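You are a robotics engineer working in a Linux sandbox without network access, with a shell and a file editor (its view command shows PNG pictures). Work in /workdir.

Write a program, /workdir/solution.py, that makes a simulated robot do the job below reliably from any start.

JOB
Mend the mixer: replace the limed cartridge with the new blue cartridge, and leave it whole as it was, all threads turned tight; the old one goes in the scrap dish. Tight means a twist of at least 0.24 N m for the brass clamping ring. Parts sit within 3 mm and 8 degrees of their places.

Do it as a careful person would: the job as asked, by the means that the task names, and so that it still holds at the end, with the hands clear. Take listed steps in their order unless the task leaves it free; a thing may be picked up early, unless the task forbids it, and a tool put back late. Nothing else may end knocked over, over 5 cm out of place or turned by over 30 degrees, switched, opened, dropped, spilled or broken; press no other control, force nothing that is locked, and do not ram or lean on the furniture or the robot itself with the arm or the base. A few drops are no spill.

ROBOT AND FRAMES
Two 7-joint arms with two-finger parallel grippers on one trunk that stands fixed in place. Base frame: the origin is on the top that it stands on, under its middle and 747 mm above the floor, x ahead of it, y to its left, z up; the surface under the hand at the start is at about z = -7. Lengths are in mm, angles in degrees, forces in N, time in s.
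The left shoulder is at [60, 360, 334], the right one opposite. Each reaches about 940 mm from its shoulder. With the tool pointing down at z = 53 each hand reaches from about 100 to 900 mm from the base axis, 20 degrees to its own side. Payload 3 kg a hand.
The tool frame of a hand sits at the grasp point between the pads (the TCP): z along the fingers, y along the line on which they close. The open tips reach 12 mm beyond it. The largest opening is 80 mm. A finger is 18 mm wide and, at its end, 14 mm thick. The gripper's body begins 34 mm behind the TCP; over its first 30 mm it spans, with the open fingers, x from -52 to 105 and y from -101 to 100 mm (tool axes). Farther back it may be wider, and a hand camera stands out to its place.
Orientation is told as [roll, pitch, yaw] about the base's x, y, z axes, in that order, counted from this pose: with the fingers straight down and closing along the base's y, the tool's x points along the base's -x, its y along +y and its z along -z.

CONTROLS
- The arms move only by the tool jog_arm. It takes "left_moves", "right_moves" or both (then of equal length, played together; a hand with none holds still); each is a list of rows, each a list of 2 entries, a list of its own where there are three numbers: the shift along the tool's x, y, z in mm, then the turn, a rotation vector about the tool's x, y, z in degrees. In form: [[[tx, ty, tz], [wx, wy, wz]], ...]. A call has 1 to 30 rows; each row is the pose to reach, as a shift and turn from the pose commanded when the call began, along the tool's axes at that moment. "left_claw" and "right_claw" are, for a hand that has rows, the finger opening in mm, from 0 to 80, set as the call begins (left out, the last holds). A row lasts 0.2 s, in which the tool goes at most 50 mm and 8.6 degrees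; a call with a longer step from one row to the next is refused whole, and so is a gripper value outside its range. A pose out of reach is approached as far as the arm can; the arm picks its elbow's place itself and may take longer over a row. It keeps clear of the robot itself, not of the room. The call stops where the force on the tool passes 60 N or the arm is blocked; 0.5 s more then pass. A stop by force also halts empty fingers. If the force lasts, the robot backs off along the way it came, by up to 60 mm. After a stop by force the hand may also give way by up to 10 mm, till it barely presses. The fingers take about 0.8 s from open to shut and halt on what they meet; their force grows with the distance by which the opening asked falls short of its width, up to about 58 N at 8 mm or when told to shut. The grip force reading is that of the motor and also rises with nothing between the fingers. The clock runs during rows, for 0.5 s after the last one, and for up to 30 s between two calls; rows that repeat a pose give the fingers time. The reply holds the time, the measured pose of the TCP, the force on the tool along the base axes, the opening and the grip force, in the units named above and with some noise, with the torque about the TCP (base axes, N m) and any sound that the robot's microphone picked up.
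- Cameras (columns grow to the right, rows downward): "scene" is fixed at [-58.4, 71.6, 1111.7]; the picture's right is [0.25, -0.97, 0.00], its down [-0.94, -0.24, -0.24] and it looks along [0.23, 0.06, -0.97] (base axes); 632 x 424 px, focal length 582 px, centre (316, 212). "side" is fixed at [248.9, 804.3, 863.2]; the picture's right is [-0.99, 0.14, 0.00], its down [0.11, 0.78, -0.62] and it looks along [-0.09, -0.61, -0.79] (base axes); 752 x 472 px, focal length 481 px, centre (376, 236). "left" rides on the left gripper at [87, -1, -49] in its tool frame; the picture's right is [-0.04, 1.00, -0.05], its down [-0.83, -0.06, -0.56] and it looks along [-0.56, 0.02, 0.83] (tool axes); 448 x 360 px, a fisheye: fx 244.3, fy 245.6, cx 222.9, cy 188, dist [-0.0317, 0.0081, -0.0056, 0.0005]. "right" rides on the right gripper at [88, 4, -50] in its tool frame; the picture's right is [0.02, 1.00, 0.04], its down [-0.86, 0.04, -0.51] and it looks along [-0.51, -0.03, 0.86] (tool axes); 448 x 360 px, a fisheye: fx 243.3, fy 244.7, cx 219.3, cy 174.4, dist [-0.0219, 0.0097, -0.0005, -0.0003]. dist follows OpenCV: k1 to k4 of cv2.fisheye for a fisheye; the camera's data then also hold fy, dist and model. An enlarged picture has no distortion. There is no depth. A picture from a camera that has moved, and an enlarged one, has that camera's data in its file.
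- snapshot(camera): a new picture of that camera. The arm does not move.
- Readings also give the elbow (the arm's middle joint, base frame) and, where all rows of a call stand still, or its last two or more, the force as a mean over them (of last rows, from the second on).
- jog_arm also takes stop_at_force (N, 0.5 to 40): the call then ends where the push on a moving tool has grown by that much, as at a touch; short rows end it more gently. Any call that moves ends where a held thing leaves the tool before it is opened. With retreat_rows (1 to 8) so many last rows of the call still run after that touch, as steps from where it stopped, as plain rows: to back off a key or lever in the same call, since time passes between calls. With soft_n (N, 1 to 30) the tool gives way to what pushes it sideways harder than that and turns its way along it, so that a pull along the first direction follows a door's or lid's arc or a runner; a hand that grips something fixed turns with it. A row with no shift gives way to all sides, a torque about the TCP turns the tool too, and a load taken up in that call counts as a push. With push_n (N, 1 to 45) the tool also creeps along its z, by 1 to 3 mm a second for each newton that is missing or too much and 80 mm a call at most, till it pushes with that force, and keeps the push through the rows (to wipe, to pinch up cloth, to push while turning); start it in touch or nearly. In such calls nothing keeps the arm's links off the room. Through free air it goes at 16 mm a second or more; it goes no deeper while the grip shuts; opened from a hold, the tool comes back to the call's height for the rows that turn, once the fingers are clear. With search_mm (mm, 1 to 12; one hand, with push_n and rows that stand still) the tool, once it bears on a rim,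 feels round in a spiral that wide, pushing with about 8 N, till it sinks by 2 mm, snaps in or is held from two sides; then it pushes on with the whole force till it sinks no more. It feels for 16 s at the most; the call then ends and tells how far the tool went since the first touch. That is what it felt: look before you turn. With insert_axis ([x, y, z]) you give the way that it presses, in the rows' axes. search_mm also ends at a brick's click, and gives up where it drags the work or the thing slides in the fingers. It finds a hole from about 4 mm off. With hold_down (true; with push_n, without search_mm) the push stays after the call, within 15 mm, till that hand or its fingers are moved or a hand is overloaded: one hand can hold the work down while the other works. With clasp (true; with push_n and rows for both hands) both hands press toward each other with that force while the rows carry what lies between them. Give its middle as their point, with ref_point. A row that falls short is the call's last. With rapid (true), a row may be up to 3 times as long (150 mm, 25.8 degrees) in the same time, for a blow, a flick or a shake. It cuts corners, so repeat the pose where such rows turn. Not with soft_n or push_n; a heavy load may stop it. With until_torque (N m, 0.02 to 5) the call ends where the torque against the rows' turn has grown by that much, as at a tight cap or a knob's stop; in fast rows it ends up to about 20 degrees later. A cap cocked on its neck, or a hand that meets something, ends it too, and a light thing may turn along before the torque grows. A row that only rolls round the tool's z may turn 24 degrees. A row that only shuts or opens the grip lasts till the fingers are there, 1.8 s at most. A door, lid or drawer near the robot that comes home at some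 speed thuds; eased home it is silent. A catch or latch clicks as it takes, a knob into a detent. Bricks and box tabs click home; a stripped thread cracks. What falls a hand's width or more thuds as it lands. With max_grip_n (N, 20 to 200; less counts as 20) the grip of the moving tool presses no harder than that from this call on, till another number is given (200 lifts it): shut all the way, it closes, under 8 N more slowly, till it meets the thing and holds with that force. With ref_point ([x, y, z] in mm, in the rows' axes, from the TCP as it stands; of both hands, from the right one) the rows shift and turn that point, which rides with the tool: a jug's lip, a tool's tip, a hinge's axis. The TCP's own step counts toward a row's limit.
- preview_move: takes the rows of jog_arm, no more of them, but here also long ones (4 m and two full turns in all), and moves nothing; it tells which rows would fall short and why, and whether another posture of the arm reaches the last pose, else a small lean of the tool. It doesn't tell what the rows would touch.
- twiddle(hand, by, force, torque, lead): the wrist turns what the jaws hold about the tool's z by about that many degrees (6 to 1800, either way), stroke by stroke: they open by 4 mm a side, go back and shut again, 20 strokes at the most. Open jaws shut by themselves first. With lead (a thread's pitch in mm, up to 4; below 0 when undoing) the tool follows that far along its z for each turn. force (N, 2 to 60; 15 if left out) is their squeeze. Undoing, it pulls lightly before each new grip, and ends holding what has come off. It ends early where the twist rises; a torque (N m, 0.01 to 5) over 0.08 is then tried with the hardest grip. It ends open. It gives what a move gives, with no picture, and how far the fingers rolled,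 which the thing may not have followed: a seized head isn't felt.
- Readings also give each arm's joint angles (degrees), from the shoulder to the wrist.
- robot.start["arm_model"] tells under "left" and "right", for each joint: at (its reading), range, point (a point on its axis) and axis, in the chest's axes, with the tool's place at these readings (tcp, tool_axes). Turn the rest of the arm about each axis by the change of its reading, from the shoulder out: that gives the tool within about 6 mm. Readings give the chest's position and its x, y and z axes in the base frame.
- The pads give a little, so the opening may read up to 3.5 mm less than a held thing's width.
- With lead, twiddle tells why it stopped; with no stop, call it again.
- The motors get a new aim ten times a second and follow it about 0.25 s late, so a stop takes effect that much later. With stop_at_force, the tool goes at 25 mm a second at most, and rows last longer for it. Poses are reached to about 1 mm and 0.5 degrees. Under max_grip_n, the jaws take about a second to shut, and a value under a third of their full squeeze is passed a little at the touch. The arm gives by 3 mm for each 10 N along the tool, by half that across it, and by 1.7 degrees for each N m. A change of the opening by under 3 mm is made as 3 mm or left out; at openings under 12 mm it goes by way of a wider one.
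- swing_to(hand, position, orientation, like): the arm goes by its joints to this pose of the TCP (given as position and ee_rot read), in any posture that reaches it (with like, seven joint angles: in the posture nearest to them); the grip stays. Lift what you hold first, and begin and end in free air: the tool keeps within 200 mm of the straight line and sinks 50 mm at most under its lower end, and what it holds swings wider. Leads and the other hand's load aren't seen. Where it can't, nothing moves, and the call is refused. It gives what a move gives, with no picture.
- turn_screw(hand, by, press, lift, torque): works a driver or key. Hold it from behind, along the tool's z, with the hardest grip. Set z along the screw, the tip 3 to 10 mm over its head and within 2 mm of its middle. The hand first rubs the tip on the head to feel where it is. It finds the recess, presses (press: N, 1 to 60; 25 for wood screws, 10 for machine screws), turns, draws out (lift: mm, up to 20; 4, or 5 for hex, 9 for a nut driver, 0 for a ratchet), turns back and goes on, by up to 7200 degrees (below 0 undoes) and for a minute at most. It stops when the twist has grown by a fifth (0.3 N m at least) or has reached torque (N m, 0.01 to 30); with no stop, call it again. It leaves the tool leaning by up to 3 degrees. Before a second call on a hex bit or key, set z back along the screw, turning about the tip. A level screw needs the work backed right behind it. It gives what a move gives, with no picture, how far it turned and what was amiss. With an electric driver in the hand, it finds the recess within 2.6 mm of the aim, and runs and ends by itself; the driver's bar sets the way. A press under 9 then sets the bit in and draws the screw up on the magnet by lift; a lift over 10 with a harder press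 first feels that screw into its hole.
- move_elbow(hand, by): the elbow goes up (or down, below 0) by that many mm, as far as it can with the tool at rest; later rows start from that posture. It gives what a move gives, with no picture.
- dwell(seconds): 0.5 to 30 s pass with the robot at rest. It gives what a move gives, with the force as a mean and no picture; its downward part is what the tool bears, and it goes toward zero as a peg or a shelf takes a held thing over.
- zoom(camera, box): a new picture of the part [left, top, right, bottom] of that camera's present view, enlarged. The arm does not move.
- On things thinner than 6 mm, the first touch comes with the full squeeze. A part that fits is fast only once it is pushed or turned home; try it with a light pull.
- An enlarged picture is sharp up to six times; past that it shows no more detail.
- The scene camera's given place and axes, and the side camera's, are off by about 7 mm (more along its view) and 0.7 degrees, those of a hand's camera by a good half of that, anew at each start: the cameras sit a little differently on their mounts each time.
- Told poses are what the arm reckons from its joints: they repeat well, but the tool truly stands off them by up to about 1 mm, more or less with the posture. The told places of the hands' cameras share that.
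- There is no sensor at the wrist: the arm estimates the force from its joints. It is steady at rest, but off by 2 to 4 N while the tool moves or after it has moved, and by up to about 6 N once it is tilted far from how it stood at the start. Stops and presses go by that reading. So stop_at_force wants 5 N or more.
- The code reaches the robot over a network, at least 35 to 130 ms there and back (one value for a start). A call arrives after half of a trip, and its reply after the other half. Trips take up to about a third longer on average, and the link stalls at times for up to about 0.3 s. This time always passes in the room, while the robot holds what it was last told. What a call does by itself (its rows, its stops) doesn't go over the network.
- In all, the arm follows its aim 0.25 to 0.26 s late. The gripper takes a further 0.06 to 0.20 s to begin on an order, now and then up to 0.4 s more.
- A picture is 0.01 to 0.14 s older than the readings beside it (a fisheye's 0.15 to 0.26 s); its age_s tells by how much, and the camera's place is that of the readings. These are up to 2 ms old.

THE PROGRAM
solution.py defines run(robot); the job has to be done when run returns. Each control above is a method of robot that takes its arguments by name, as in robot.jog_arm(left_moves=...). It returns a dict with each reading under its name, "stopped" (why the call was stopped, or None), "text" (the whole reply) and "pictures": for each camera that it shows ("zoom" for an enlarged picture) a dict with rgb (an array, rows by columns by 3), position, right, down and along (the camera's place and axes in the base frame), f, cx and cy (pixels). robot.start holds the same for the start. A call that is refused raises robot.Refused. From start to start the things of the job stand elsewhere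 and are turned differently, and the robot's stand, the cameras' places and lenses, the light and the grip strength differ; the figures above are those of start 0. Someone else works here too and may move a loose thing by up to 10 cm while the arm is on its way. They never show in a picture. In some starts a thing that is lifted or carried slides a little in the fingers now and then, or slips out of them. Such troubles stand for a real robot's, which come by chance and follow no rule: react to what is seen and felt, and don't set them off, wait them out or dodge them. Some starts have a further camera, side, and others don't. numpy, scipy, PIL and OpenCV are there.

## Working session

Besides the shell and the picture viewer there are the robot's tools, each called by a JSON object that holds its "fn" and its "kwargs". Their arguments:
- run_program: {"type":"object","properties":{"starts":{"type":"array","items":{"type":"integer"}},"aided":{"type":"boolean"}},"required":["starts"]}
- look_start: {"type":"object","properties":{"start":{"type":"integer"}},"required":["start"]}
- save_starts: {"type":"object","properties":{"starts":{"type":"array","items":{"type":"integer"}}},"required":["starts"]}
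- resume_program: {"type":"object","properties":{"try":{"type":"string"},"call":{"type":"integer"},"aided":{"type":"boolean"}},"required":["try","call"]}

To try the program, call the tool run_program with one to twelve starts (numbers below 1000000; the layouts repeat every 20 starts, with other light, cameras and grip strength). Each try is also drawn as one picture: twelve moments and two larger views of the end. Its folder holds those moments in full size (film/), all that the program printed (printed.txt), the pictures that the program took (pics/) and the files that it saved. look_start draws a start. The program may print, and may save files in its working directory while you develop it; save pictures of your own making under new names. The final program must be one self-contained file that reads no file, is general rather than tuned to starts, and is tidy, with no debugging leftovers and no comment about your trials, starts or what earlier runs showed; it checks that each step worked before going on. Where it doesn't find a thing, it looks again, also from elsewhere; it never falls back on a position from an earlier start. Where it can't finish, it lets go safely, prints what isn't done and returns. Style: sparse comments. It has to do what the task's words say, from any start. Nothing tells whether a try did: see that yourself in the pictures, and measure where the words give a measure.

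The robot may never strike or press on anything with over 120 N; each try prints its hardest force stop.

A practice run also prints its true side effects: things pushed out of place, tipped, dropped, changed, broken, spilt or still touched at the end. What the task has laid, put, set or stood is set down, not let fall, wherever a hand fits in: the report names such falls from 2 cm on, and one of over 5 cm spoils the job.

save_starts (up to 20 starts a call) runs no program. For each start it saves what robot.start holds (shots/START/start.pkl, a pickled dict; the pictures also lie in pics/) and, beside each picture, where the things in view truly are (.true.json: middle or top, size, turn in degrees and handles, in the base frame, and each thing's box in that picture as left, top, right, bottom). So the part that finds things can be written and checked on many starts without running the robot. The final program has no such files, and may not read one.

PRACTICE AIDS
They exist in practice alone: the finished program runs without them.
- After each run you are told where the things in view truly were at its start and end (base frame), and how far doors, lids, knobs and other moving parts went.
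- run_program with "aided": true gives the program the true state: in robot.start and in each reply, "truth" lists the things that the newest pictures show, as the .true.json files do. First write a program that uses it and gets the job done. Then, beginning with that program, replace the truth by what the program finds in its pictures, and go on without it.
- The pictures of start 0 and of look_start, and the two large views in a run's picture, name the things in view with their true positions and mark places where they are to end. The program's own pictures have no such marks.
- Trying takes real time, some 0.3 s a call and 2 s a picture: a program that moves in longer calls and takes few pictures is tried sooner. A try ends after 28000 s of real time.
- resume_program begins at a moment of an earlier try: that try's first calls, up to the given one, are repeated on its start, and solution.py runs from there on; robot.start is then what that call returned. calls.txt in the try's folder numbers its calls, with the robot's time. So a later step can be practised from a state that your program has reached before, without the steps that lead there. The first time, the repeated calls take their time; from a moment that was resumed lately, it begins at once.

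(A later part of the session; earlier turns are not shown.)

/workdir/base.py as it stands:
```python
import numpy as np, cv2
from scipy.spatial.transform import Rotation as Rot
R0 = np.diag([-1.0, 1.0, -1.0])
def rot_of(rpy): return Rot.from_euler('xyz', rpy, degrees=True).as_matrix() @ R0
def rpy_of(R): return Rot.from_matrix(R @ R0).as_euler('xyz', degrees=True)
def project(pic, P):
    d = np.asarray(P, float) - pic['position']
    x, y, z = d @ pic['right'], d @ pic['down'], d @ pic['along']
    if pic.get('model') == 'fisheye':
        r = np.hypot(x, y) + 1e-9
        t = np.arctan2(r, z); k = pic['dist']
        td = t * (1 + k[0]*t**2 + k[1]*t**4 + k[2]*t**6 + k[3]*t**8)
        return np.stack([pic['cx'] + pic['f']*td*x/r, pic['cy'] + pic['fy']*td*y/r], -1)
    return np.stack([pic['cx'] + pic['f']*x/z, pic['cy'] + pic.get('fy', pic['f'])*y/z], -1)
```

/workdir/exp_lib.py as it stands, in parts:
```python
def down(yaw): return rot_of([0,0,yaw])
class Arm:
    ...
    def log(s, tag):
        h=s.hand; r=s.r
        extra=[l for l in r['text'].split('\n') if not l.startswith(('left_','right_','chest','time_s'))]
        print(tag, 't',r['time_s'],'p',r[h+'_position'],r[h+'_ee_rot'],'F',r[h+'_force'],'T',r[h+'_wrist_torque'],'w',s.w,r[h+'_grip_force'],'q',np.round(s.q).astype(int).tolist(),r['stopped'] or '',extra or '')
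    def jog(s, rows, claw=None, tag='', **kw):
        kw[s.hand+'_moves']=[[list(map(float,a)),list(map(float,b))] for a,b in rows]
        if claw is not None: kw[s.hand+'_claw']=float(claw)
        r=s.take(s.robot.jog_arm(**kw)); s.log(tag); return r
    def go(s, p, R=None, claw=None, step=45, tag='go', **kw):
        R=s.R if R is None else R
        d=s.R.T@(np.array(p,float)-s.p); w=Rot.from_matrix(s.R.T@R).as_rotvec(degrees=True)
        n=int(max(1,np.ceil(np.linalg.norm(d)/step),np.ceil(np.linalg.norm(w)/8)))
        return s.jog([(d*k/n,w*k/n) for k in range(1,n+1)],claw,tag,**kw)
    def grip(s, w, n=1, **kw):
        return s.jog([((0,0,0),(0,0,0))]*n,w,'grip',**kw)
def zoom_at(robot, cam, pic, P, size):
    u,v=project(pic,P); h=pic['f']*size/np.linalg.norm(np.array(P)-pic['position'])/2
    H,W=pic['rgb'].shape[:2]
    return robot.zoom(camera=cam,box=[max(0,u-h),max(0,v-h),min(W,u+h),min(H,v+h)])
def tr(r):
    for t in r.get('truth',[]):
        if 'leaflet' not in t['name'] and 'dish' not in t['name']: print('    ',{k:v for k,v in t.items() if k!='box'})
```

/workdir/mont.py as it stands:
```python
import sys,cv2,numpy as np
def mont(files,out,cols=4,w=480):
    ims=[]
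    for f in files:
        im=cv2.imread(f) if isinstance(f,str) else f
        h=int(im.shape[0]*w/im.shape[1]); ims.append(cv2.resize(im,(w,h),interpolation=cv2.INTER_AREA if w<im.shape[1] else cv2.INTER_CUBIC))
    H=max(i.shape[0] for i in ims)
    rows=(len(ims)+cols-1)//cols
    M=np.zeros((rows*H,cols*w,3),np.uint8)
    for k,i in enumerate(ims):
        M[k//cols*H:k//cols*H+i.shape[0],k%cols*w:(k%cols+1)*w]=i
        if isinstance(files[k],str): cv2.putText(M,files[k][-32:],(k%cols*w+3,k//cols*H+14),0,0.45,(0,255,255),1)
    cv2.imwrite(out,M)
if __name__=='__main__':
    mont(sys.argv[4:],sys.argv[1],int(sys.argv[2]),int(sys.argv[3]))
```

```bash
cd /workdir; d=$(ls -d runs/* | tail -1); cat $d/printed.txt; python3 mont.py /tmp/m.png 3 500 $(ls $d/pics/*.png | grep -v /000_)
```

```text
go t 2.9 p [293.6, 2.6, 264.9] [-0.2, -0.1, 6.9] F [0.3, -2.1, 1.4] T [0.36, -0.04, 0.01] w 60.0 0.0 q [25, -17, 32, 145, 12, 50, 41]  ["right joints allow a turn about the tool's z of: [110.0, -260.0]"]
['stopped', 'text', 'time_s', 'left_position', 'left_ee_rot', 'left_force', 'left_wrist_torque', 'left_grip_width', 'left_grip_force', 'left_joint angles', 'left_elbow', 'right_position', 'right_ee_rot', 'right_force', 'right_wrist_torque', 'right_grip_width', 'right_grip_force', 'right_joint angles', 'right_elbow', "right joints allow a turn about the tool's z of", 'chest position', 'chest axes', 'truth', 'pictures'] []
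['stopped', 'text', 'taken', 'truth', 'pictures'] taken
go t 4.0 p [294.1, 3.9, 195.6] [0.4, 0.2, 7.0] F [-0.1, -0.7, -0.1] T [0.07, -0.08, 0.14] w 60.0 0.0 q [23, -8, 35, 149, 8, 38, 44]  ["right joints allow a turn about the tool's z of: [110.0, -250.0]"]
go t 5.2 p [293.9, 2.0, 151.2] [0.0, -0.1, 7.0] F [-0.4, -0.7, -0.3] T [0.07, -0.05, 0.27] w 60.0 0.1 q [22, 0, 36, 150, 0, 30, 50]  ["right joints allow a turn about the tool's z of: [60.0, -250.0]"]
grip t 6.4 p [293.8, 2.2, 151.1] [-0.1, -0.1, 7.0] F [0.3, -0.9, -0.4] T [0.12, -0.01, 0.04] w 40.3 45.0 q [22, 0, 36, 150, 0, 30, 50]  ["right joints allow a turn about the tool's z of: [60.0, -250.0]", 'heard: pop']
grip t 7.5 p [293.8, 2.2, 151.1] [-0.1, -0.1, 7.0] F [0.3, -0.8, -0.5] T [0.11, -0.01, 0.03] w 40.3 45.0 q [22, 0, 36, 150, 0, 30, 50]  ["right joints allow a turn about the tool's z of: [60.0, -250.0]"]
     {'name': 'blue cartridge', 'centre': [216.0, -183.0, 35.0], 'size': [26.0, 30.0, 77.0], 'yaw': -141.0, 'tilt': 0, 'foot_top_z': [-3.0, 73.0]}
     {'name': 'chrome shroud', 'centre': [294.0, 3.0, 118.0], 'size': [51.0, 51.0, 24.0], 'yaw': -83.0, 'tilt': 0, 'foot_top_z': [106.0, 130.0]}
     {'name': 'mixer lever', 'centre': [260.0, -2.0, 151.0], 'size': [40.0, 108.0, 27.0], 'yaw': -83.0, 'tilt': 0, 'foot_top_z': [138.0, 165.0]}
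pull t 8.4 p [293.9, 2.8, 153.8] [-0.1, -0.1, 7.0] F [1.5, 0.6, -3.2] T [0.27, 0.15, -0.01] w 40.3 44.9 q [22, -1, 36, 150, 1, 30, 50]  ["right joints allow a turn about the tool's z of: [70.0, -250.0]"]
pull t 9.2 p [293.7, 2.6, 157.4] [-0.1, -0.1, 7.0] F [1.5, -1.7, -2.6] T [0.23, 0.07, 0.0] w 40.3 45.0 q [22, -2, 36, 150, 1, 31, 49]  ["right joints allow a turn about the tool's z of: [70.0, -250.0]"]
pull t 9.9 p [293.5, 2.7, 159.8] [-0.1, -0.1, 7.0] F [-0.5, -1.5, -1.9] T [0.26, -0.07, -0.17] w 40.3 44.5 q [22, -2, 36, 150, 2, 31, 49]  ["right joints allow a turn about the tool's z of: [70.0, -250.0]"]
pull t 10.7 p [293.7, 2.8, 163.5] [-0.1, -0.1, 7.0] F [-0.8, -1.7, -1.7] T [0.15, -0.17, -0.12] w 40.3 45.4 q [22, -3, 36, 150, 3, 32, 48]  ["right joints allow a turn about the tool's z of: [70.0, -250.0]"]
pull t 11.5 p [293.6, 2.8, 166.3] [-0.1, -0.1, 7.0] F [-0.1, -2.7, -1.8] T [0.24, -0.04, -0.06] w 40.3 45.4 q [22, -3, 36, 150, 3, 32, 48]  ["right joints allow a turn about the tool's z of: [70.0, -250.0]"]
pull t 12.3 p [293.5, 2.5, 169.2] [-0.1, -0.1, 7.0] F [0.5, -1.6, -3.1] T [0.21, 0.05, -0.12] w 40.3 44.8 q [22, -4, 36, 150, 4, 33, 48]  ["right joints allow a turn about the tool's z of: [70.0, -250.0]"]
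pull t 13.0 p [293.4, 2.7, 172.7] [-0.1, -0.1, 7.0] F [0.6, -0.5, -1.9] T [0.08, 0.07, -0.09] w 40.3 44.9 q [22, -4, 36, 150, 4, 34, 47]  ["right joints allow a turn about the tool's z of: [70.0, -250.0]"]
pull t 13.8 p [293.8, 2.8, 175.4] [-0.1, -0.1, 7.0] F [1.1, -0.1, -1.6] T [0.09, 0.13, -0.13] w 40.3 44.8 q [22, -5, 36, 150, 5, 34, 47]  ["right joints allow a turn about the tool's z of: [70.0, -250.0]"]
go t 14.6 p [293.9, 2.6, 208.0] [-0.2, 0.0, 7.0] F [1.6, 0.1, -1.7] T [0.01, 0.24, -0.09] w 40.3 44.7 q [23, -10, 35, 149, 9, 40, 44]  ["right joints allow a turn about the tool's z of: [110.0, -260.0]"]
     {'name': 'blue cartridge', 'centre': [216.0, -183.0, 35.0], 'size': [26.0, 30.0, 77.0], 'yaw': -141.0, 'tilt': 0, 'foot_top_z': [-3.0, 73.0]}
     {'name': 'brass clamping ring', 'centre': [294.0, 3.0, 115.0], 'size': [44.0, 44.0, 13.0], 'yaw': -83.0, 'tilt': 0, 'foot_top_z': [108.0, 121.0]}
     {'name': 'chrome shroud', 'centre': [294.0, 3.0, 118.0], 'size': [51.0, 51.0, 24.0], 'yaw': -83.0, 'tilt': 0, 'foot_top_z': [106.0, 130.0]}
     {'name': 'mixer lever', 'centre': [260.0, -2.0, 208.0], 'size': [40.0, 108.0, 27.0], 'yaw': -83.0, 'tilt': 0, 'foot_top_z': [195.0, 222.0]}
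     {'name': 'limed cartridge', 'centre': [292.0, 3.0, 118.0], 'size': [26.0, 30.0, 77.0], 'yaw': -83.0, 'tilt': 0, 'foot_top_z': [80.0, 156.0]}
go t 16.4 p [400.4, -150.2, 208.1] [-0.1, -0.1, 7.0] F [0.8, 0.7, -0.9] T [-0.12, 0.13, 0.01] w 40.3 45.6 q [14, -14, 19, 154, 7, 39, 20]  ["right joints allow a turn about the tool's z of: [140.0, -240.0]"]
go t 18.0 p [399.9, -148.0, 20.8] [0.1, -0.1, 7.1] F [-1.9, -0.2, -0.4] T [0.13, -0.24, 0.02] w 40.3 44.9 q [20, 21, 7, 152, -21, 7, 41]  ["right joints allow a turn about the tool's z of: [140.0, -280.0]"]
go t 20.2 p [400.6, -149.6, 10.2] [0.1, -0.1, 7.0] F [0.9, 0.3, 1.1] T [0.01, 0.07, 0.02] w 40.3 45.1 q [22, 23, 5, 152, -22, 5, 41] stopped in row 8 (right hand): the force on the tool changed by as much as was asked; the commanded pose now lies on the row's line, as far along as the tool got ["right joints allow a turn about the tool's z of: [140.0, -290.0]", "stopped in row 8 (right hand): the force on the tool changed by as much as was asked; the commanded pose now lies on the row's line, as far along as the tool got"]
grip t 25.8 p [399.9, -150.6, 10.0] [0.0, -0.1, 7.0] F [-0.2, -0.6, 0.3] T [0.12, 0.07, -0.02] w 40.3 0.1 q [22, 23, 5, 152, -22, 5, 41]  ["right joints allow a turn about the tool's z of: [140.0, -290.0]"]
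go t 27.5 p [400.7, -149.4, 91.3] [0.1, 0.4, 7.0] F [0.9, -0.6, -1.7] T [0.11, 0.09, -0.02] w 40.3 0.0 q [9, 7, 21, 156, -7, 18, 30]  ["right joints allow a turn about the tool's z of: [90.0, -280.0]"]
     {'name': 'blue cartridge', 'centre': [216.0, -183.0, 35.0], 'size': [26.0, 30.0, 77.0], 'yaw': -141.0, 'tilt': 0, 'foot_top_z': [-3.0, 73.0]}
     {'name': 'brass clamping ring', 'centre': [294.0, 3.0, 115.0], 'size': [44.0, 44.0, 13.0], 'yaw': -83.0, 'tilt': 0, 'foot_top_z': [108.0, 121.0]}
     {'name': 'chrome shroud', 'centre': [294.0, 3.0, 118.0], 'size': [51.0, 51.0, 24.0], 'yaw': -83.0, 'tilt': 0, 'foot_top_z': [106.0, 130.0]}
     {'name': 'mixer lever', 'centre': [367.0, -154.0, 92.0], 'size': [40.0, 108.0, 27.0], 'yaw': -83.0, 'tilt': 0, 'foot_top_z': [78.0, 106.0]}
     {'name': 'limed cartridge', 'centre': [292.0, 3.0, 118.0], 'size': [26.0, 30.0, 77.0], 'yaw': -83.0, 'tilt': 0, 'foot_top_z': [80.0, 156.0]}
go t 28.9 p [399.8, -149.9, 225.7] [0.0, -0.1, 6.9] F [0.1, -0.6, -1.6] T [0.04, -0.09, -0.08] w 40.3 0.0 q [10, -17, 22, 154, 10, 43, 18]  ["right joints allow a turn about the tool's z of: [130.0, -240.0]"]
go t 30.6 p [293.9, 2.7, 194.4] [-0.1, -0.1, 6.9] F [0.7, -0.9, -1.3] T [0.15, -0.03, 0.02] w 40.3 0.1 q [19, -8, 39, 149, 9, 38, 44]  ["right joints allow a turn about the tool's z of: [110.0, -250.0]"]
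     {'name': 'blue cartridge', 'centre': [216.0, -183.0, 35.0], 'size': [26.0, 30.0, 77.0], 'yaw': -141.0, 'tilt': 0, 'foot_top_z': [-3.0, 73.0]}
     {'name': 'brass clamping ring', 'centre': [294.0, 3.0, 115.0], 'size': [44.0, 44.0, 13.0], 'yaw': -83.0, 'tilt': 0, 'foot_top_z': [108.0, 121.0]}
     {'name': 'chrome shroud', 'centre': [294.0, 3.0, 118.0], 'size': [51.0, 51.0, 24.0], 'yaw': -83.0, 'tilt': 0, 'foot_top_z': [106.0, 130.0]}
     {'name': 'mixer lever', 'centre': [260.0, -2.0, 194.0], 'size': [40.0, 108.0, 27.0], 'yaw': -83.0, 'tilt': 0, 'foot_top_z': [181.0, 208.0]}
     {'name': 'limed cartridge', 'centre': [292.0, 3.0, 118.0], 'size': [26.0, 30.0, 77.0], 'yaw': -83.0, 'tilt': 0, 'foot_top_z': [80.0, 156.0]}
go t 33.5 p [293.7, 2.9, 152.4] [0.0, -0.1, 6.9] F [1.1, -0.2, -0.2] T [-0.01, 0.15, 0.01] w 40.3 0.1 q [17, -1, 40, 150, 1, 30, 50] stopped in row 4 (right hand): the force on the tool changed by as much as was asked; the commanded pose now lies on the row's line, as far along as the tool got ["right joints allow a turn about the tool's z of: [70.0, -250.0]", "stopped in row 4 (right hand): the force on the tool changed by as much as was asked; the commanded pose now lies on the row's line, as far along as the tool got"]
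grip t 35.2 p [293.5, 2.8, 152.3] [0.1, -0.2, 6.9] F [3.1, 0.5, 2.9] T [0.15, 0.26, -0.01] w 40.3 44.8 q [17, -1, 40, 150, 1, 30, 50]  ["right joints allow a turn about the tool's z of: [70.0, -250.0]"]
grip t 36.4 p [293.4, 2.8, 152.3] [0.1, -0.1, 6.9] F [2.9, 0.6, 3.1] T [0.16, 0.25, -0.01] w 40.3 44.9 q [17, -1, 40, 150, 1, 30, 50]  ["right joints allow a turn about the tool's z of: [70.0, -250.0]"]
     {'name': 'blue cartridge', 'centre': [216.0, -183.0, 35.0], 'size': [26.0, 30.0, 77.0], 'yaw': -141.0, 'tilt': 0, 'foot_top_z': [-3.0, 73.0]}
     {'name': 'chrome shroud', 'centre': [294.0, 3.0, 118.0], 'size': [51.0, 51.0, 24.0], 'yaw': -83.0, 'tilt': 0, 'foot_top_z': [106.0, 130.0]}
     {'name': 'mixer lever', 'centre': [260.0, -1.0, 152.0], 'size': [40.0, 108.0, 27.0], 'yaw': -83.0, 'tilt': 0, 'foot_top_z': [139.0, 166.0]}
pull t 37.2 p [293.5, 2.6, 153.1] [0.1, -0.2, 6.9] F [4.2, 2.4, -1.1] T [0.17, 0.27, 0.05] w 40.3 45.5 q [17, -1, 40, 151, 1, 30, 50]  ["right joints allow a turn about the tool's z of: [70.0, -250.0]"]
pull t 38.2 p [293.5, 2.2, 155.4] [0.0, -0.1, 6.9] F [1.1, -2.2, -1.1] T [0.2, 0.11, 0.05] w 40.3 44.8 q [17, -1, 40, 150, 2, 30, 49]  ["right joints allow a turn about the tool's z of: [70.0, -250.0]"]
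pull t 39.0 p [293.4, 2.3, 157.0] [0.0, -0.1, 6.9] F [0.2, -0.6, -1.6] T [0.04, 0.03, 0.0] w 40.3 44.9 q [17, -2, 40, 150, 2, 31, 49]  ["right joints allow a turn about the tool's z of: [70.0, -250.0]"]
pull t 39.8 p [293.4, 2.3, 158.9] [0.0, -0.1, 6.9] F [0.4, 0.1, -1.1] T [-0.05, 0.12, -0.05] w 40.3 45.0 q [17, -2, 40, 150, 2, 31, 49]  ["right joints allow a turn about the tool's z of: [70.0, -250.0]"]
pull t 40.5 p [293.4, 2.4, 161.0] [0.0, -0.1, 6.9] F [0.0, -1.5, -0.8] T [0.12, 0.04, -0.11] w 40.3 44.7 q [17, -2, 40, 150, 3, 31, 48]  ["right joints allow a turn about the tool's z of: [70.0, -250.0]"]
pull t 41.3 p [293.3, 2.0, 162.9] [0.0, -0.1, 7.0] F [-0.3, -2.6, -2.7] T [0.19, -0.02, -0.15] w 40.3 45.1 q [18, -3, 40, 150, 3, 32, 48]  ["right joints allow a turn about the tool's z of: [70.0, -250.0]"]
     {'name': 'blue cartridge', 'centre': [216.0, -183.0, 35.0], 'size': [26.0, 30.0, 77.0], 'yaw': -141.0, 'tilt': 0, 'foot_top_z': [-3.0, 73.0]}
     {'name': 'brass clamping ring', 'centre': [294.0, 3.0, 115.0], 'size': [44.0, 44.0, 13.0], 'yaw': -83.0, 'tilt': 0, 'foot_top_z': [108.0, 121.0]}
     {'name': 'chrome shroud', 'centre': [294.0, 3.0, 118.0], 'size': [51.0, 51.0, 24.0], 'yaw': -83.0, 'tilt': 0, 'foot_top_z': [106.0, 130.0]}
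     {'name': 'mixer lever', 'centre': [260.0, -2.0, 163.0], 'size': [40.0, 108.0, 27.0], 'yaw': -83.0, 'tilt': 0, 'foot_top_z': [149.0, 177.0]}
     {'name': 'limed cartridge', 'centre': [292.0, 3.0, 118.0], 'size': [26.0, 30.0, 77.0], 'yaw': -83.0, 'tilt': 0, 'foot_top_z': [80.0, 156.0]}
```

View /tmp/m.png

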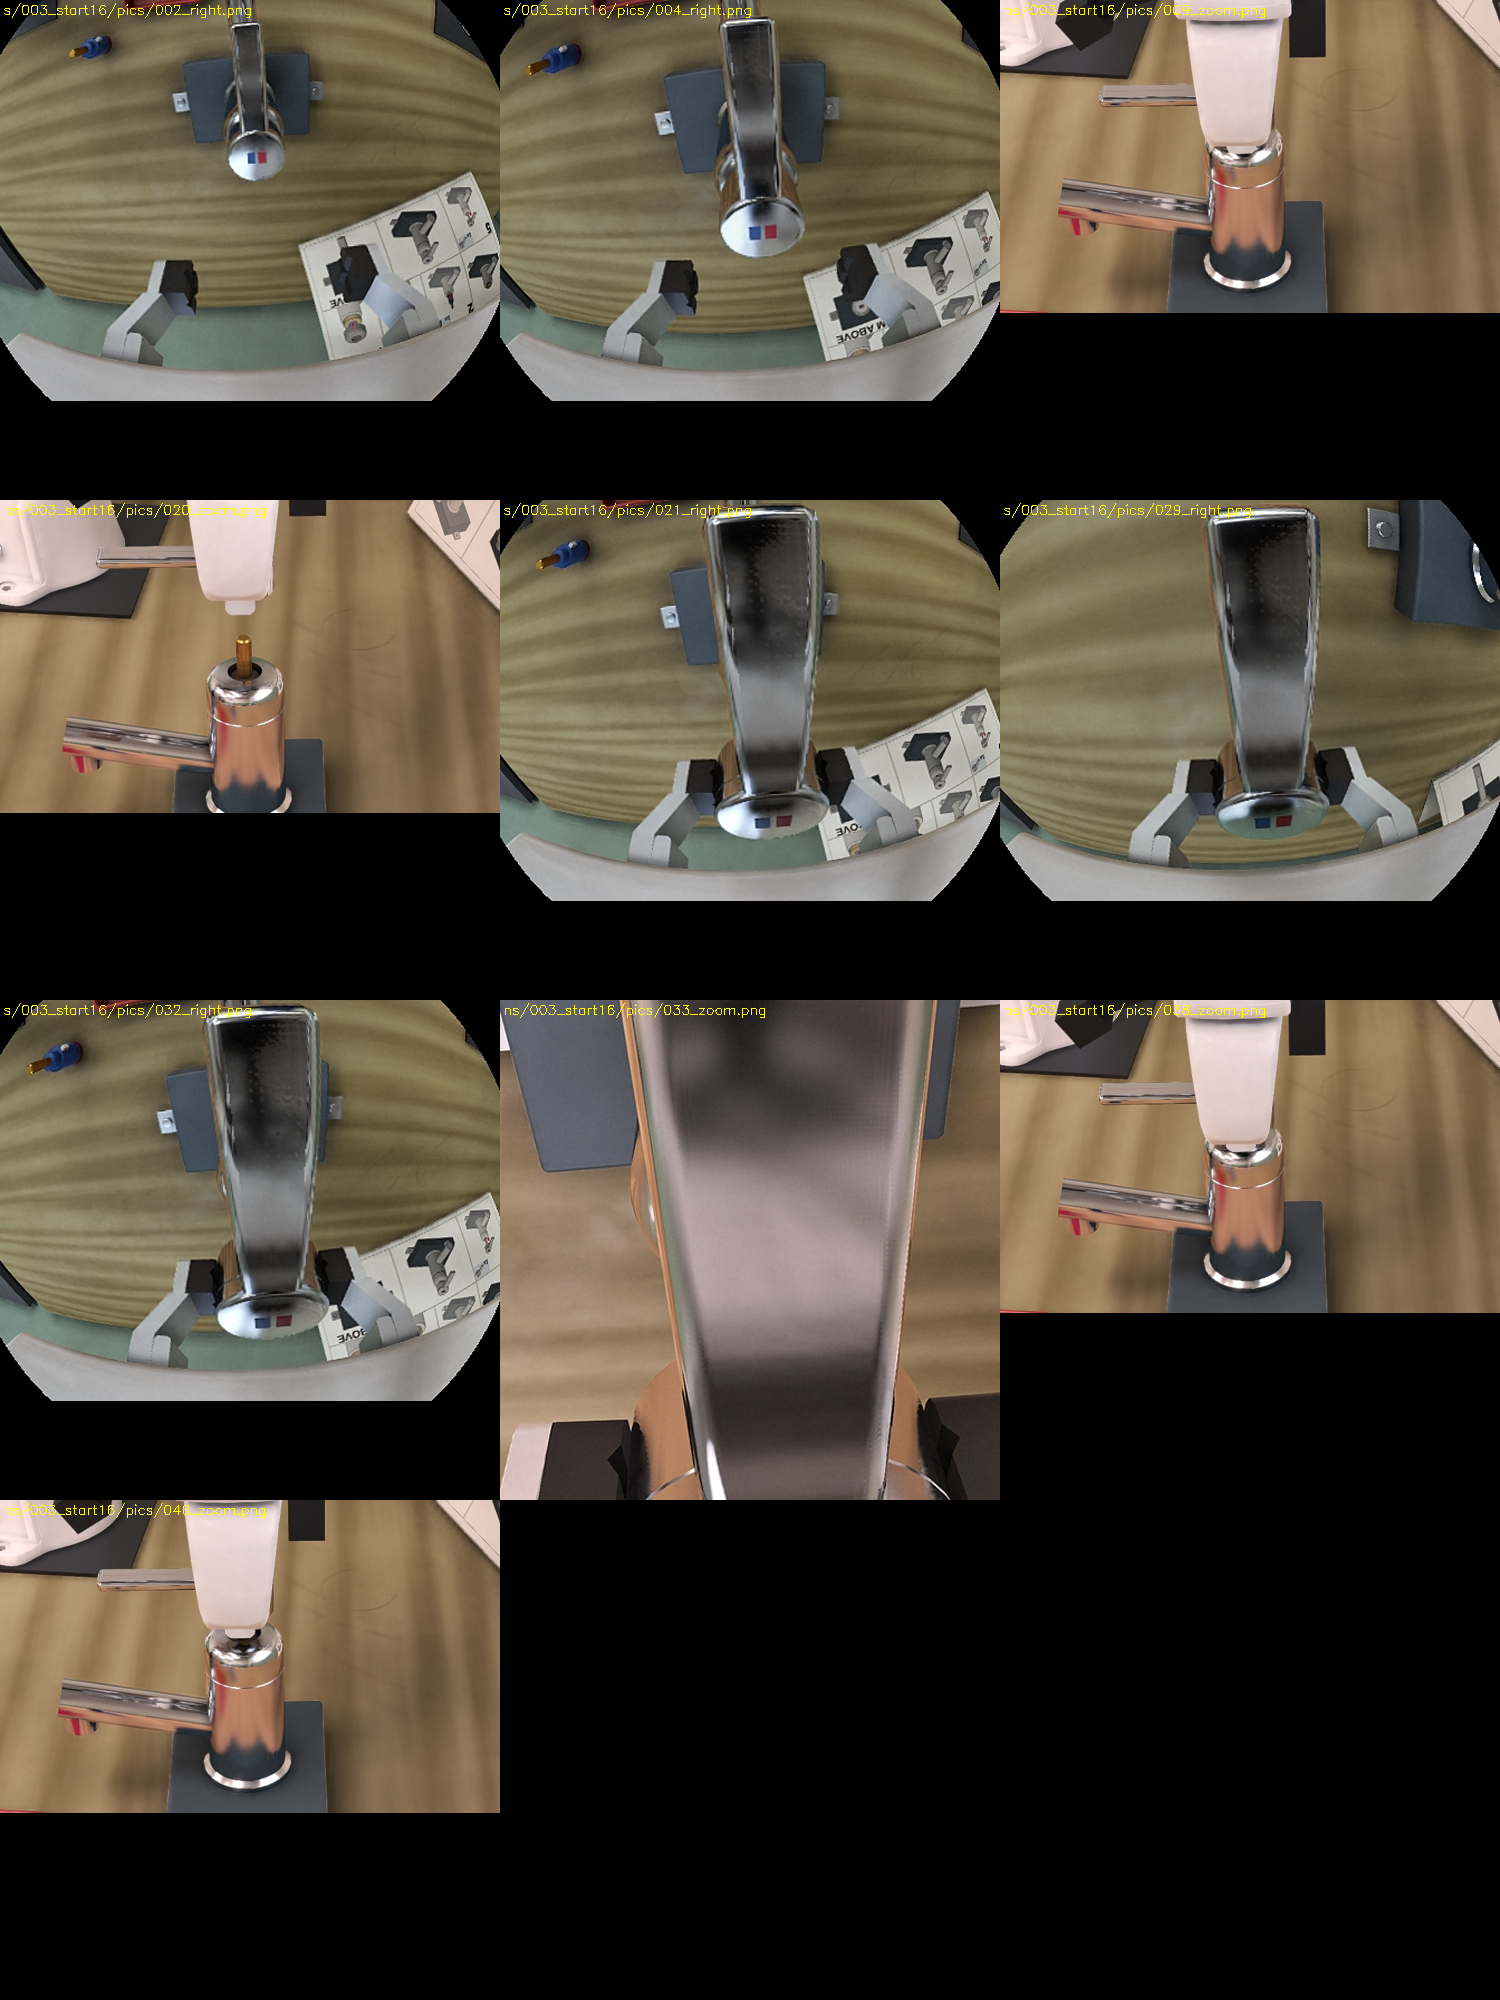

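```bash
cd /workdir; sed -n 20,30p runs/003_start16/calls.txt
python3 - <<'E'
s=open('exp_lib.py').read()
s=s.replace("""('left_','right_','chest','time_s'))]""","""('left_','right_','chest','time_s','right joints allow','left joints allow','stopped in'))]""")
s=s.replace("r['stopped'] or ''","(r['stopped'] or '')[:90]")
s=s[:s.index('def tr(r)')]+'''_seen={}
def tr(r):
    for t in r.get('truth',[]):
        if 'leaflet' not in t['name'] and 'dish' not in t['name']:
            x=[t[k] for k in ('name','centre','size','yaw','tilt','foot_top_z')]
            if _seen.get(t['name'])!=x: print('    ',*x)
            _seen[t['name']]=x
'''
open('exp_lib.py','w').write(s)
E
cat > e.py <<'E'
def run(robot):
    a=Arm(robot,'right'); a.log('start')
    print(a.grip(60,4)['text'])
    a.grip(80,4)
    a.jog([((0,0,-3),(0,0,0))],tag='up')
    a.grip(80,1)
    a.grip(50,1)
    a.jog([((0,0,-40),(0,0,0))],tag='up')
    tr(robot.snapshot(camera='right'))
E
cat base.py exp_lib.py e.py > solution.py
```

```text
20 16.4 s jog_arm
21 18.0 s jog_arm
22 20.2 s jog_arm
23 25.8 s jog_arm
24 27.5 s jog_arm
25 27.6 s snapshot
26 28.9 s jog_arm
27 30.6 s jog_arm
28 30.7 s snapshot
29 30.8 s zoom
30 33.5 s jog_arm
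```

{"fn": "resume_program", "kwargs": {"try": "003_start16", "call": 22, "aided": true}}

```text
start 16: the program ran to its end; ended at 41 s after 7 calls; force stops 0; side effects: mixer lever is still touched; picture: runs/004_start16/film.png
truly, at the start (base frame, mm): blue cartridge middle [216.0, -183.0, 35.0], turned -141.0 degrees; chrome shroud middle [294.0, 3.0, 118.0], turned -83.0 degrees; mixer lever middle [260.0, -1.0, 151.0], turned -83.0 degrees; scrap dish top [114.0, -98.0, 1.0], turned -179.0 degrees; basin mixer leaflet middle [550.0, 327.0, 122.0], turned -62.0 degrees
truly, at the end (base frame, mm): blue cartridge middle [216.0, -183.0, 35.0], turned -141.0 degrees; chrome shroud middle [294.0, 3.0, 118.0], turned -83.0 degrees; mixer lever middle [366.0, -155.0, 53.0], turned -83.0 degrees; limed cartridge middle [292.0, 3.0, 118.0], turned -83.0 degrees; scrap dish top [114.0, -98.0, 1.0], turned -179.0 degrees; red scrap dish middle [114.0, -98.0, 7.0], turned -179.0 degrees; basin mixer leaflet middle [550.0, 327.0, 122.0], turned -62.0 degrees
start t 20.2 p [400.4, -149.8, 10.0] [0.1, -0.1, 7.0] F [0.9, 0.3, 1.1] T [0.01, 0.07, 0.02] w 40.3 45.1 q [22, 23, 5, 152, -22, 5, 41] stopped in row 8 (right hand): the force on the tool changed by as much as was asked; the  
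grip t 26.4 p [399.8, -150.7, 10.2] [0.0, -0.1, 7.0] F [-0.3, -0.5, 0.2] T [0.11, 0.06, -0.02] w 40.3 0.0 q [22, 23, 5, 152, -22, 5, 41]  
time_s: 26.4
left_position: [506.8, 128.9, 335.7]
left_ee_rot: [-0.1, 0.0, 0.1]
left_force: [-0.2, -0.1, -0.8]
left_mean force: [-0.19, -0.11, -0.77]
left_wrist_torque: [0.06, -0.01, 0.13]
left_grip_width: 80.2
left_grip_force: 0.1
left_joint angles: [21.8, -7.8, 5.3, 127.0, 0.9, 60.7, 26.8]
left_elbow: [93.0, 337.8, 658.0]
right_position: [399.8, -150.7, 10.2]
right_ee_rot: [0.0, -0.1, 7.0]
right_force: [-0.3, -0.5, 0.2]
right_mean force: [-0.3, -0.48, 0.25]
right_wrist_torque: [0.11, 0.06, -0.02]
right_grip_width: 40.3
right_grip_force: 0.0
right_joint angles: [21.6, 23.2, 5.1, 151.9, -22.1, 5.3, 41.3]
right_elbow: [243.0, -280.1, 592.1]
right joints allow a turn about the tool's z of: [140.0, -290.0]
chest position: [-0.1, 0.2, 334.2]
chest axes: [[1.0, 0.0, 0.0], [0.0, 1.0, 0.0], [0.0, 0.0, 1.0]]
grip t 32.6 p [399.8, -150.7, 10.2] [0.0, -0.1, 7.0] F [-0.1, -0.5, 0.4] T [0.1, 0.07, 0.0] w 40.3 0.1 q [22, 23, 5, 152, -22, 5, 41]  
up t 33.3 p [400.1, -150.7, 12.9] [0.0, -0.1, 7.0] F [0.4, 1.1, -2.1] T [-0.13, 0.13, -0.15] w 40.3 0.0 q [21, 23, 6, 152, -22, 6, 41]  
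grip t 34.1 p [400.1, -150.5, 12.8] [0.0, -0.1, 7.0] F [0.5, 1.2, -2.1] T [-0.14, 0.13, -0.15] w 40.3 0.2 q [21, 23, 6, 152, -22, 6, 41]  
grip t 39.7 p [400.0, -150.5, 13.0] [0.2, 0.1, 7.1] F [-0.4, -1.6, -1.7] T [0.15, -0.08, -0.06] w 40.3 0.1 q [20, 23, 6, 152, -22, 6, 41]  
up t 40.5 p [398.9, -151.1, 52.7] [0.2, 0.1, 7.0] F [-0.8, -1.6, -2.5] T [0.15, -0.08, 0.01] w 40.3 0.0 q [14, 15, 14, 155, -16, 12, 36]  
     blue cartridge [216.0, -183.0, 35.0] [26.0, 30.0, 77.0] -141.0 0 [-3.0, 73.0]
     chrome shroud [294.0, 3.0, 118.0] [51.0, 51.0, 24.0] -83.0 0 [106.0, 130.0]
     mixer lever [365.0, -155.0, 53.0] [40.0, 108.0, 27.0] -83.0 0 [39.0, 66.0]
```

```bash
cd /workdir; cat > e.py <<'E'
def run(robot):
    s=robot.start
    T={t['name']:t for t in s['truth']}
    a=Arm(robot,'right')
    for w in (40,80,0,60): a.grip(w)
    c=np.array(T['chrome shroud']['centre']); yaw=T['mixer lever']['yaw']+90
    z0,z1=T['mixer lever']['foot_top_z']; tz=T['blue cartridge']['foot_top_z'][0]
    side=s['pictures']['side']
    a.go([c[0],c[1],z1+60],down(yaw),60)
    a.go([c[0],c[1],z0+14],down(yaw),step=15)
    def pic():
        robot.zoom(camera='right',box=[110,170,340,350])
    pic()
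    a.grip(36); pic(); a.grip(60); 
    a.grip(0,max_grip_n=25); a.grip(60)
    a.grip(0,max_grip_n=200); pic(); a.grip(60); pic()
    tr(zoom_at(robot,'side',side,c,200))
E
cat base.py exp_lib.py e.py > solution.py
```

```text
(no output)
```

{"fn": "run_program", "kwargs": {"starts": [16], "aided": true}}

```text
start 16: the program ran to its end; ended at 18 s after 17 calls; force stops 0; side effects: the hand isn't clear of mixer shroud; picture: runs/005_start16/film.png
truly, at the start (base frame, mm): blue cartridge middle [216.0, -183.0, 35.0], turned -141.0 degrees; chrome shroud middle [294.0, 3.0, 118.0], turned -83.0 degrees; mixer lever middle [260.0, -1.0, 151.0], turned -83.0 degrees; scrap dish top [114.0, -98.0, 1.0], turned -179.0 degrees; basin mixer leaflet middle [550.0, 327.0, 122.0], turned -62.0 degrees
truly, at the end (base frame, mm): blue cartridge middle [216.0, -183.0, 35.0], turned -141.0 degrees; chrome shroud middle [294.0, 3.0, 118.0], turned -83.0 degrees; mixer lever middle [260.0, -2.0, 151.0], turned -83.0 degrees; scrap dish top [114.0, -98.0, 1.0], turned -179.0 degrees; red scrap dish middle [114.0, -98.0, 7.0], turned -179.0 degrees; basin mixer leaflet middle [550.0, 327.0, 122.0], turned -62.0 degrees
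grip t 1.0 p [602.5, -340.3, 418.7] [0.0, 0.0, 0.0] F [-0.1, 0.0, 0.1] T [-0.02, 0.0, 0.0] w 39.9 0.0 q [2, -4, 0, 110, 0, 74, 2]  
grip t 2.1 p [602.5, -340.3, 418.7] [0.0, 0.0, 0.0] F [-0.1, 0.0, 0.2] T [-0.02, 0.0, 0.0] w 80.2 0.0 q [2, -4, 0, 110, 0, 74, 2]  
grip t 3.7 p [602.5, -340.3, 418.6] [0.0, 0.0, 0.0] F [-0.1, 0.0, 0.1] T [-0.02, 0.0, 0.01] w 0.0 34.6 q [2, -4, 0, 110, 0, 74, 2]  
grip t 4.9 p [602.5, -340.2, 418.5] [0.0, 0.0, 0.0] F [-0.1, 0.0, 0.2] T [-0.02, 0.0, 0.0] w 59.7 0.1 q [2, -4, 0, 110, 0, 74, 2]  
go t 8.1 p [293.1, 3.6, 224.7] [0.0, -0.1, 7.1] F [1.4, -1.5, -0.3] T [0.2, 0.0, 0.01] w 59.7 0.0 q [25, -12, 33, 148, 10, 43, 43]  
go t 9.7 p [294.6, 2.2, 152.4] [0.0, 0.0, 7.1] F [1.1, -1.9, 0.3] T [0.25, 0.15, 0.13] w 59.7 0.1 q [22, 0, 35, 150, 0, 30, 50]  
grip t 11.4 p [294.6, 2.3, 152.5] [0.0, -0.1, 7.1] F [0.5, -0.5, 0.0] T [0.04, -0.04, 0.06] w 40.3 26.9 q [22, -1, 35, 150, 0, 30, 50]  ['heard: pop']
grip t 12.7 p [294.6, 2.3, 152.5] [0.0, -0.1, 7.1] F [0.6, -0.7, -0.1] T [0.05, -0.04, 0.06] w 60.4 0.2 q [22, -1, 35, 150, 0, 30, 50]  ['heard: snap']
grip t 14.4 p [294.6, 2.3, 152.4] [0.0, -0.1, 7.1] F [0.6, -0.5, -0.1] T [0.05, -0.03, 0.06] w 40.3 22.1 q [22, 0, 35, 150, 0, 30, 50]  
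grip t 15.4 p [294.6, 2.3, 152.4] [0.0, -0.1, 7.1] F [0.7, -0.8, -0.2] T [0.06, -0.03, 0.06] w 60.4 0.0 q [22, 0, 35, 150, 0, 30, 50]  
grip t 17.1 p [294.6, 2.3, 152.4] [0.0, -0.1, 7.1] F [0.7, -0.7, 0.0] T [0.04, -0.05, 0.07] w 40.3 44.7 q [22, 0, 35, 150, 0, 30, 50]  
grip t 18.1 p [294.7, 2.3, 152.3] [0.0, -0.1, 7.1] F [0.7, -0.7, -0.1] T [0.04, -0.03, 0.07] w 60.4 0.2 q [22, 0, 35, 150, 0, 30, 50]  
     blue cartridge [216.0, -183.0, 35.0] [26.0, 30.0, 77.0] -141.0 0 [-3.0, 73.0]
     chrome shroud [294.0, 3.0, 118.0] [51.0, 51.0, 24.0] -83.0 0 [106.0, 130.0]
     mixer lever [260.0, -2.0, 151.0] [40.0, 108.0, 27.0] -83.0 0 [138.0, 165.0]
```

```bash
cd /workdir; d=$(ls -d runs/* | tail -1); python3 mont.py /tmp/m.png 2 448 $(ls $d/pics/*.png | grep -v /000_ | head -4)
```

```text
(no output)
```

View /tmp/m.png

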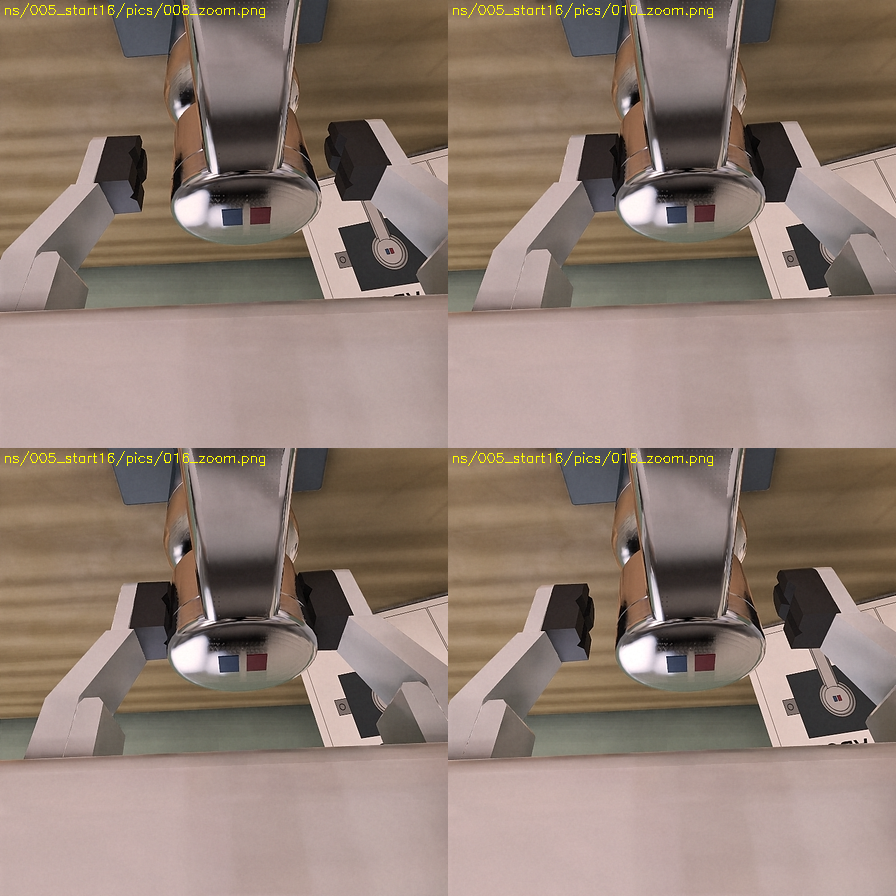

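```bash
cd /workdir; cat > e.py <<'E'
def run(robot):
    a=Arm(robot,'right'); a.log('start')
    robot.zoom(camera='right',box=[110,170,340,350])
    a.jog([((0,0,7),(0,0,0))],tag='down')
    a.grip(60)
    robot.zoom(camera='right',box=[110,170,340,350])
    a.jog([((0,0,-40),(0,0,0))],tag='up')
    tr(robot.snapshot(camera='right'))
E
cat base.py exp_lib.py e.py > solution.py
```

```text
(no output)
```

{"fn": "resume_program", "kwargs": {"try": "003_start16", "call": 21, "aided": true}}

```text
start 16: the program ran to its end; ended at 25 s after 6 calls; force stops 0; side effects: mixer lever is still touched; picture: runs/006_start16/film.png
truly, at the start (base frame, mm): blue cartridge middle [216.0, -183.0, 35.0], turned -141.0 degrees; chrome shroud middle [294.0, 3.0, 118.0], turned -83.0 degrees; mixer lever middle [260.0, -1.0, 151.0], turned -83.0 degrees; scrap dish top [114.0, -98.0, 1.0], turned -179.0 degrees; basin mixer leaflet middle [550.0, 327.0, 122.0], turned -62.0 degrees
truly, at the end (base frame, mm): blue cartridge middle [216.0, -183.0, 35.0], turned -141.0 degrees; chrome shroud middle [294.0, 3.0, 118.0], turned -83.0 degrees; mixer lever middle [365.0, -153.0, 53.0], turned -83.0 degrees; limed cartridge middle [292.0, 3.0, 118.0], turned -83.0 degrees; scrap dish top [114.0, -98.0, 1.0], turned -179.0 degrees; red scrap dish middle [114.0, -98.0, 7.0], turned -179.0 degrees; basin mixer leaflet middle [550.0, 327.0, 122.0], turned -62.0 degrees
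start t 18.0 p [399.9, -148.4, 20.9] [0.1, -0.1, 7.1] F [-1.9, -0.2, -0.4] T [0.13, -0.24, 0.02] w 40.3 45.1 q [20, 21, 7, 152, -21, 7, 41]  
down t 18.8 p [400.0, -148.8, 14.1] [0.1, 0.0, 7.0] F [-0.2, -2.3, 0.5] T [0.24, 0.03, 0.15] w 40.3 44.8 q [21, 22, 6, 152, -22, 6, 41]  
grip t 24.4 p [400.2, -148.9, 13.7] [0.1, -0.1, 7.0] F [-0.8, -1.3, -0.1] T [0.15, -0.06, 0.1] w 40.3 0.1 q [21, 22, 6, 152, -22, 6, 41]  
up t 25.2 p [399.4, -148.9, 52.9] [0.1, -0.1, 7.0] F [0.5, -0.1, -2.5] T [0.06, -0.02, -0.01] w 40.3 0.0 q [15, 15, 13, 154, -17, 12, 37]  
     blue cartridge [216.0, -183.0, 35.0] [26.0, 30.0, 77.0] -141.0 0 [-3.0, 73.0]
     chrome shroud [294.0, 3.0, 118.0] [51.0, 51.0, 24.0] -83.0 0 [106.0, 130.0]
     mixer lever [366.0, -153.0, 53.0] [40.0, 108.0, 27.0] -83.0 0 [39.0, 67.0]
```

```bash
cd /workdir; cat > e.py <<'E'
def run(robot):
    a=Arm(robot,'right'); a.log('start')
    a.grip(60)
    if a.w<50:
        a.grip(0); a.grip(60)
    if a.w<50:
        a.grip(36,max_grip_n=20); a.grip(44); a.grip(60)
    tr(robot.zoom(camera='right',box=[110,170,340,350]))
E
cat base.py exp_lib.py e.py > solution.py; sed -n 5,20p runs/003_start16/calls.txt | tr '\n' ';'
```

```text
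5 5.2 s jog_arm;6 6.4 s jog_arm;7 7.5 s jog_arm;8 7.6 s zoom;9 8.4 s jog_arm;10 9.2 s jog_arm;11 9.9 s jog_arm;12 10.7 s jog_arm;13 11.5 s jog_arm;14 12.3 s jog_arm;15 13.0 s jog_arm;16 13.8 s jog_arm;17 14.6 s jog_arm;18 14.6 s zoom;19 14.7 s snapshot;20 16.4 s jog_arm;
```

{"fn": "resume_program", "kwargs": {"try": "003_start16", "call": 10, "aided": true}}

```text
start 16: the program ran to its end; ended at 29 s after 7 calls; force stops 0; side effects: mixer lever is still touched; picture: runs/007_start16/film.png
truly, at the start (base frame, mm): blue cartridge middle [216.0, -183.0, 35.0], turned -141.0 degrees; chrome shroud middle [294.0, 3.0, 118.0], turned -83.0 degrees; mixer lever middle [260.0, -1.0, 151.0], turned -83.0 degrees; scrap dish top [114.0, -98.0, 1.0], turned -179.0 degrees; basin mixer leaflet middle [550.0, 327.0, 122.0], turned -62.0 degrees
truly, at the end (base frame, mm): blue cartridge middle [216.0, -183.0, 35.0], turned -141.0 degrees; chrome shroud middle [294.0, 3.0, 118.0], turned -83.0 degrees; mixer lever middle [260.0, -2.0, 158.0], turned -83.0 degrees; scrap dish top [114.0, -98.0, 1.0], turned -179.0 degrees; red scrap dish middle [114.0, -98.0, 7.0], turned -179.0 degrees; basin mixer leaflet middle [550.0, 327.0, 122.0], turned -62.0 degrees
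start t 9.2 p [293.7, 2.4, 157.2] [-0.1, -0.1, 7.0] F [1.5, -1.7, -2.6] T [0.23, 0.07, 0.0] w 40.3 45.1 q [22, -2, 36, 150, 1, 31, 49]  
grip t 14.8 p [293.7, 2.5, 156.8] [-0.1, -0.1, 7.0] F [1.9, -1.7, -2.4] T [0.2, 0.11, 0.01] w 40.3 0.0 q [22, -1, 36, 150, 1, 31, 49]  
grip t 15.9 p [293.6, 2.4, 157.1] [-0.1, -0.1, 7.0] F [0.4, 0.2, -1.6] T [-0.07, 0.08, -0.02] w 40.3 44.5 q [22, -2, 36, 150, 1, 31, 49]  
grip t 21.5 p [293.7, 2.3, 157.0] [-0.1, -0.1, 7.0] F [1.2, 1.0, -2.0] T [-0.13, 0.11, 0.02] w 40.3 0.1 q [22, -2, 36, 150, 1, 31, 49]  
grip t 22.5 p [293.7, 2.2, 157.3] [-0.1, -0.2, 7.0] F [0.7, 0.8, -1.4] T [-0.08, 0.1, 0.06] w 40.3 18.0 q [22, -2, 36, 150, 1, 31, 49]  
grip t 23.7 p [293.6, 2.2, 156.9] [-0.1, -0.2, 7.0] F [1.1, 0.8, -1.8] T [-0.08, 0.17, 0.01] w 40.3 0.1 q [22, -2, 36, 150, 1, 31, 49]  
grip t 29.3 p [293.6, 2.2, 157.5] [-0.1, -0.2, 7.0] F [0.4, -0.4, -1.9] T [0.05, 0.12, -0.04] w 40.3 0.0 q [22, -2, 36, 150, 1, 31, 49]  
     blue cartridge [216.0, -183.0, 35.0] [26.0, 30.0, 77.0] -141.0 0 [-3.0, 73.0]
     chrome shroud [294.0, 3.0, 118.0] [51.0, 51.0, 24.0] -83.0 0 [106.0, 130.0]
     mixer lever [260.0, -2.0, 158.0] [40.0, 108.0, 27.0] -83.0 0 [144.0, 171.0]
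```

{"fn": "resume_program", "kwargs": {"try": "003_start16", "call": 22, "aided": true}}

```text
start 16: the program ran to its end; ended at 40 s after 7 calls; force stops 0; side effects: mixer lever is still touched; picture: runs/008_start16/film.png
truly, at the start (base frame, mm): blue cartridge middle [216.0, -183.0, 35.0], turned -141.0 degrees; chrome shroud middle [294.0, 3.0, 118.0], turned -83.0 degrees; mixer lever middle [260.0, -1.0, 151.0], turned -83.0 degrees; scrap dish top [114.0, -98.0, 1.0], turned -179.0 degrees; basin mixer leaflet middle [550.0, 327.0, 122.0], turned -62.0 degrees
truly, at the end (base frame, mm): blue cartridge middle [216.0, -183.0, 35.0], turned -141.0 degrees; brass clamping ring middle [294.0, 3.0, 115.0], turned -83.0 degrees; chrome shroud middle [294.0, 3.0, 118.0], turned -83.0 degrees; mixer lever middle [366.0, -155.0, 10.0], turned -83.0 degrees; limed cartridge middle [292.0, 3.0, 118.0], turned -83.0 degrees; scrap dish top [114.0, -98.0, 1.0], turned -179.0 degrees; red scrap dish middle [114.0, -98.0, 7.0], turned -179.0 degrees; basin mixer leaflet middle [550.0, 327.0, 122.0], turned -62.0 degrees
start t 20.2 p [400.4, -149.8, 10.0] [0.1, -0.1, 7.0] F [0.9, 0.3, 1.1] T [0.01, 0.07, 0.02] w 40.3 45.1 q [22, 23, 5, 152, -22, 5, 41] stopped in row 8 (right hand): the force on the tool changed by as much as was asked; the  
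grip t 25.8 p [399.8, -150.7, 10.2] [0.0, -0.1, 7.0] F [-0.2, -0.6, 0.2] T [0.11, 0.06, 0.0] w 40.3 0.0 q [22, 23, 5, 152, -22, 5, 41]  
grip t 26.8 p [399.8, -150.7, 10.2] [0.0, -0.1, 7.0] F [0.3, -1.1, -0.2] T [0.16, 0.07, 0.0] w 40.3 45.3 q [22, 23, 5, 152, -22, 5, 41]  
grip t 32.3 p [400.0, -150.8, 10.4] [0.3, 0.2, 7.0] F [0.9, -1.7, 0.5] T [0.14, -0.02, 0.0] w 40.3 0.1 q [20, 23, 6, 152, -22, 6, 41]  
grip t 33.3 p [400.0, -150.9, 10.3] [0.3, 0.2, 7.0] F [1.0, -1.6, 0.1] T [0.15, -0.01, 0.0] w 40.3 18.0 q [20, 23, 6, 152, -22, 6, 41]  
grip t 34.6 p [400.1, -150.9, 10.3] [0.3, 0.1, 7.0] F [0.8, -1.4, 0.0] T [0.14, -0.01, 0.01] w 40.3 0.0 q [21, 23, 6, 152, -22, 6, 41]  
grip t 40.1 p [399.7, -150.7, 10.3] [0.2, 0.1, 7.0] F [-0.5, -2.6, -1.0] T [0.33, -0.14, 0.11] w 40.3 0.0 q [21, 23, 6, 152, -22, 5, 41]  
     blue cartridge [216.0, -183.0, 35.0] [26.0, 30.0, 77.0] -141.0 0 [-3.0, 73.0]
     brass clamping ring [294.0, 3.0, 115.0] [44.0, 44.0, 13.0] -83.0 0 [108.0, 121.0]
     chrome shroud [294.0, 3.0, 118.0] [51.0, 51.0, 24.0] -83.0 0 [106.0, 130.0]
     mixer lever [366.0, -155.0, 10.0] [40.0, 108.0, 27.0] -83.0 0 [-3.0, 24.0]
     limed cartridge [292.0, 3.0, 118.0] [26.0, 30.0, 77.0] -83.0 0 [80.0, 156.0]
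```

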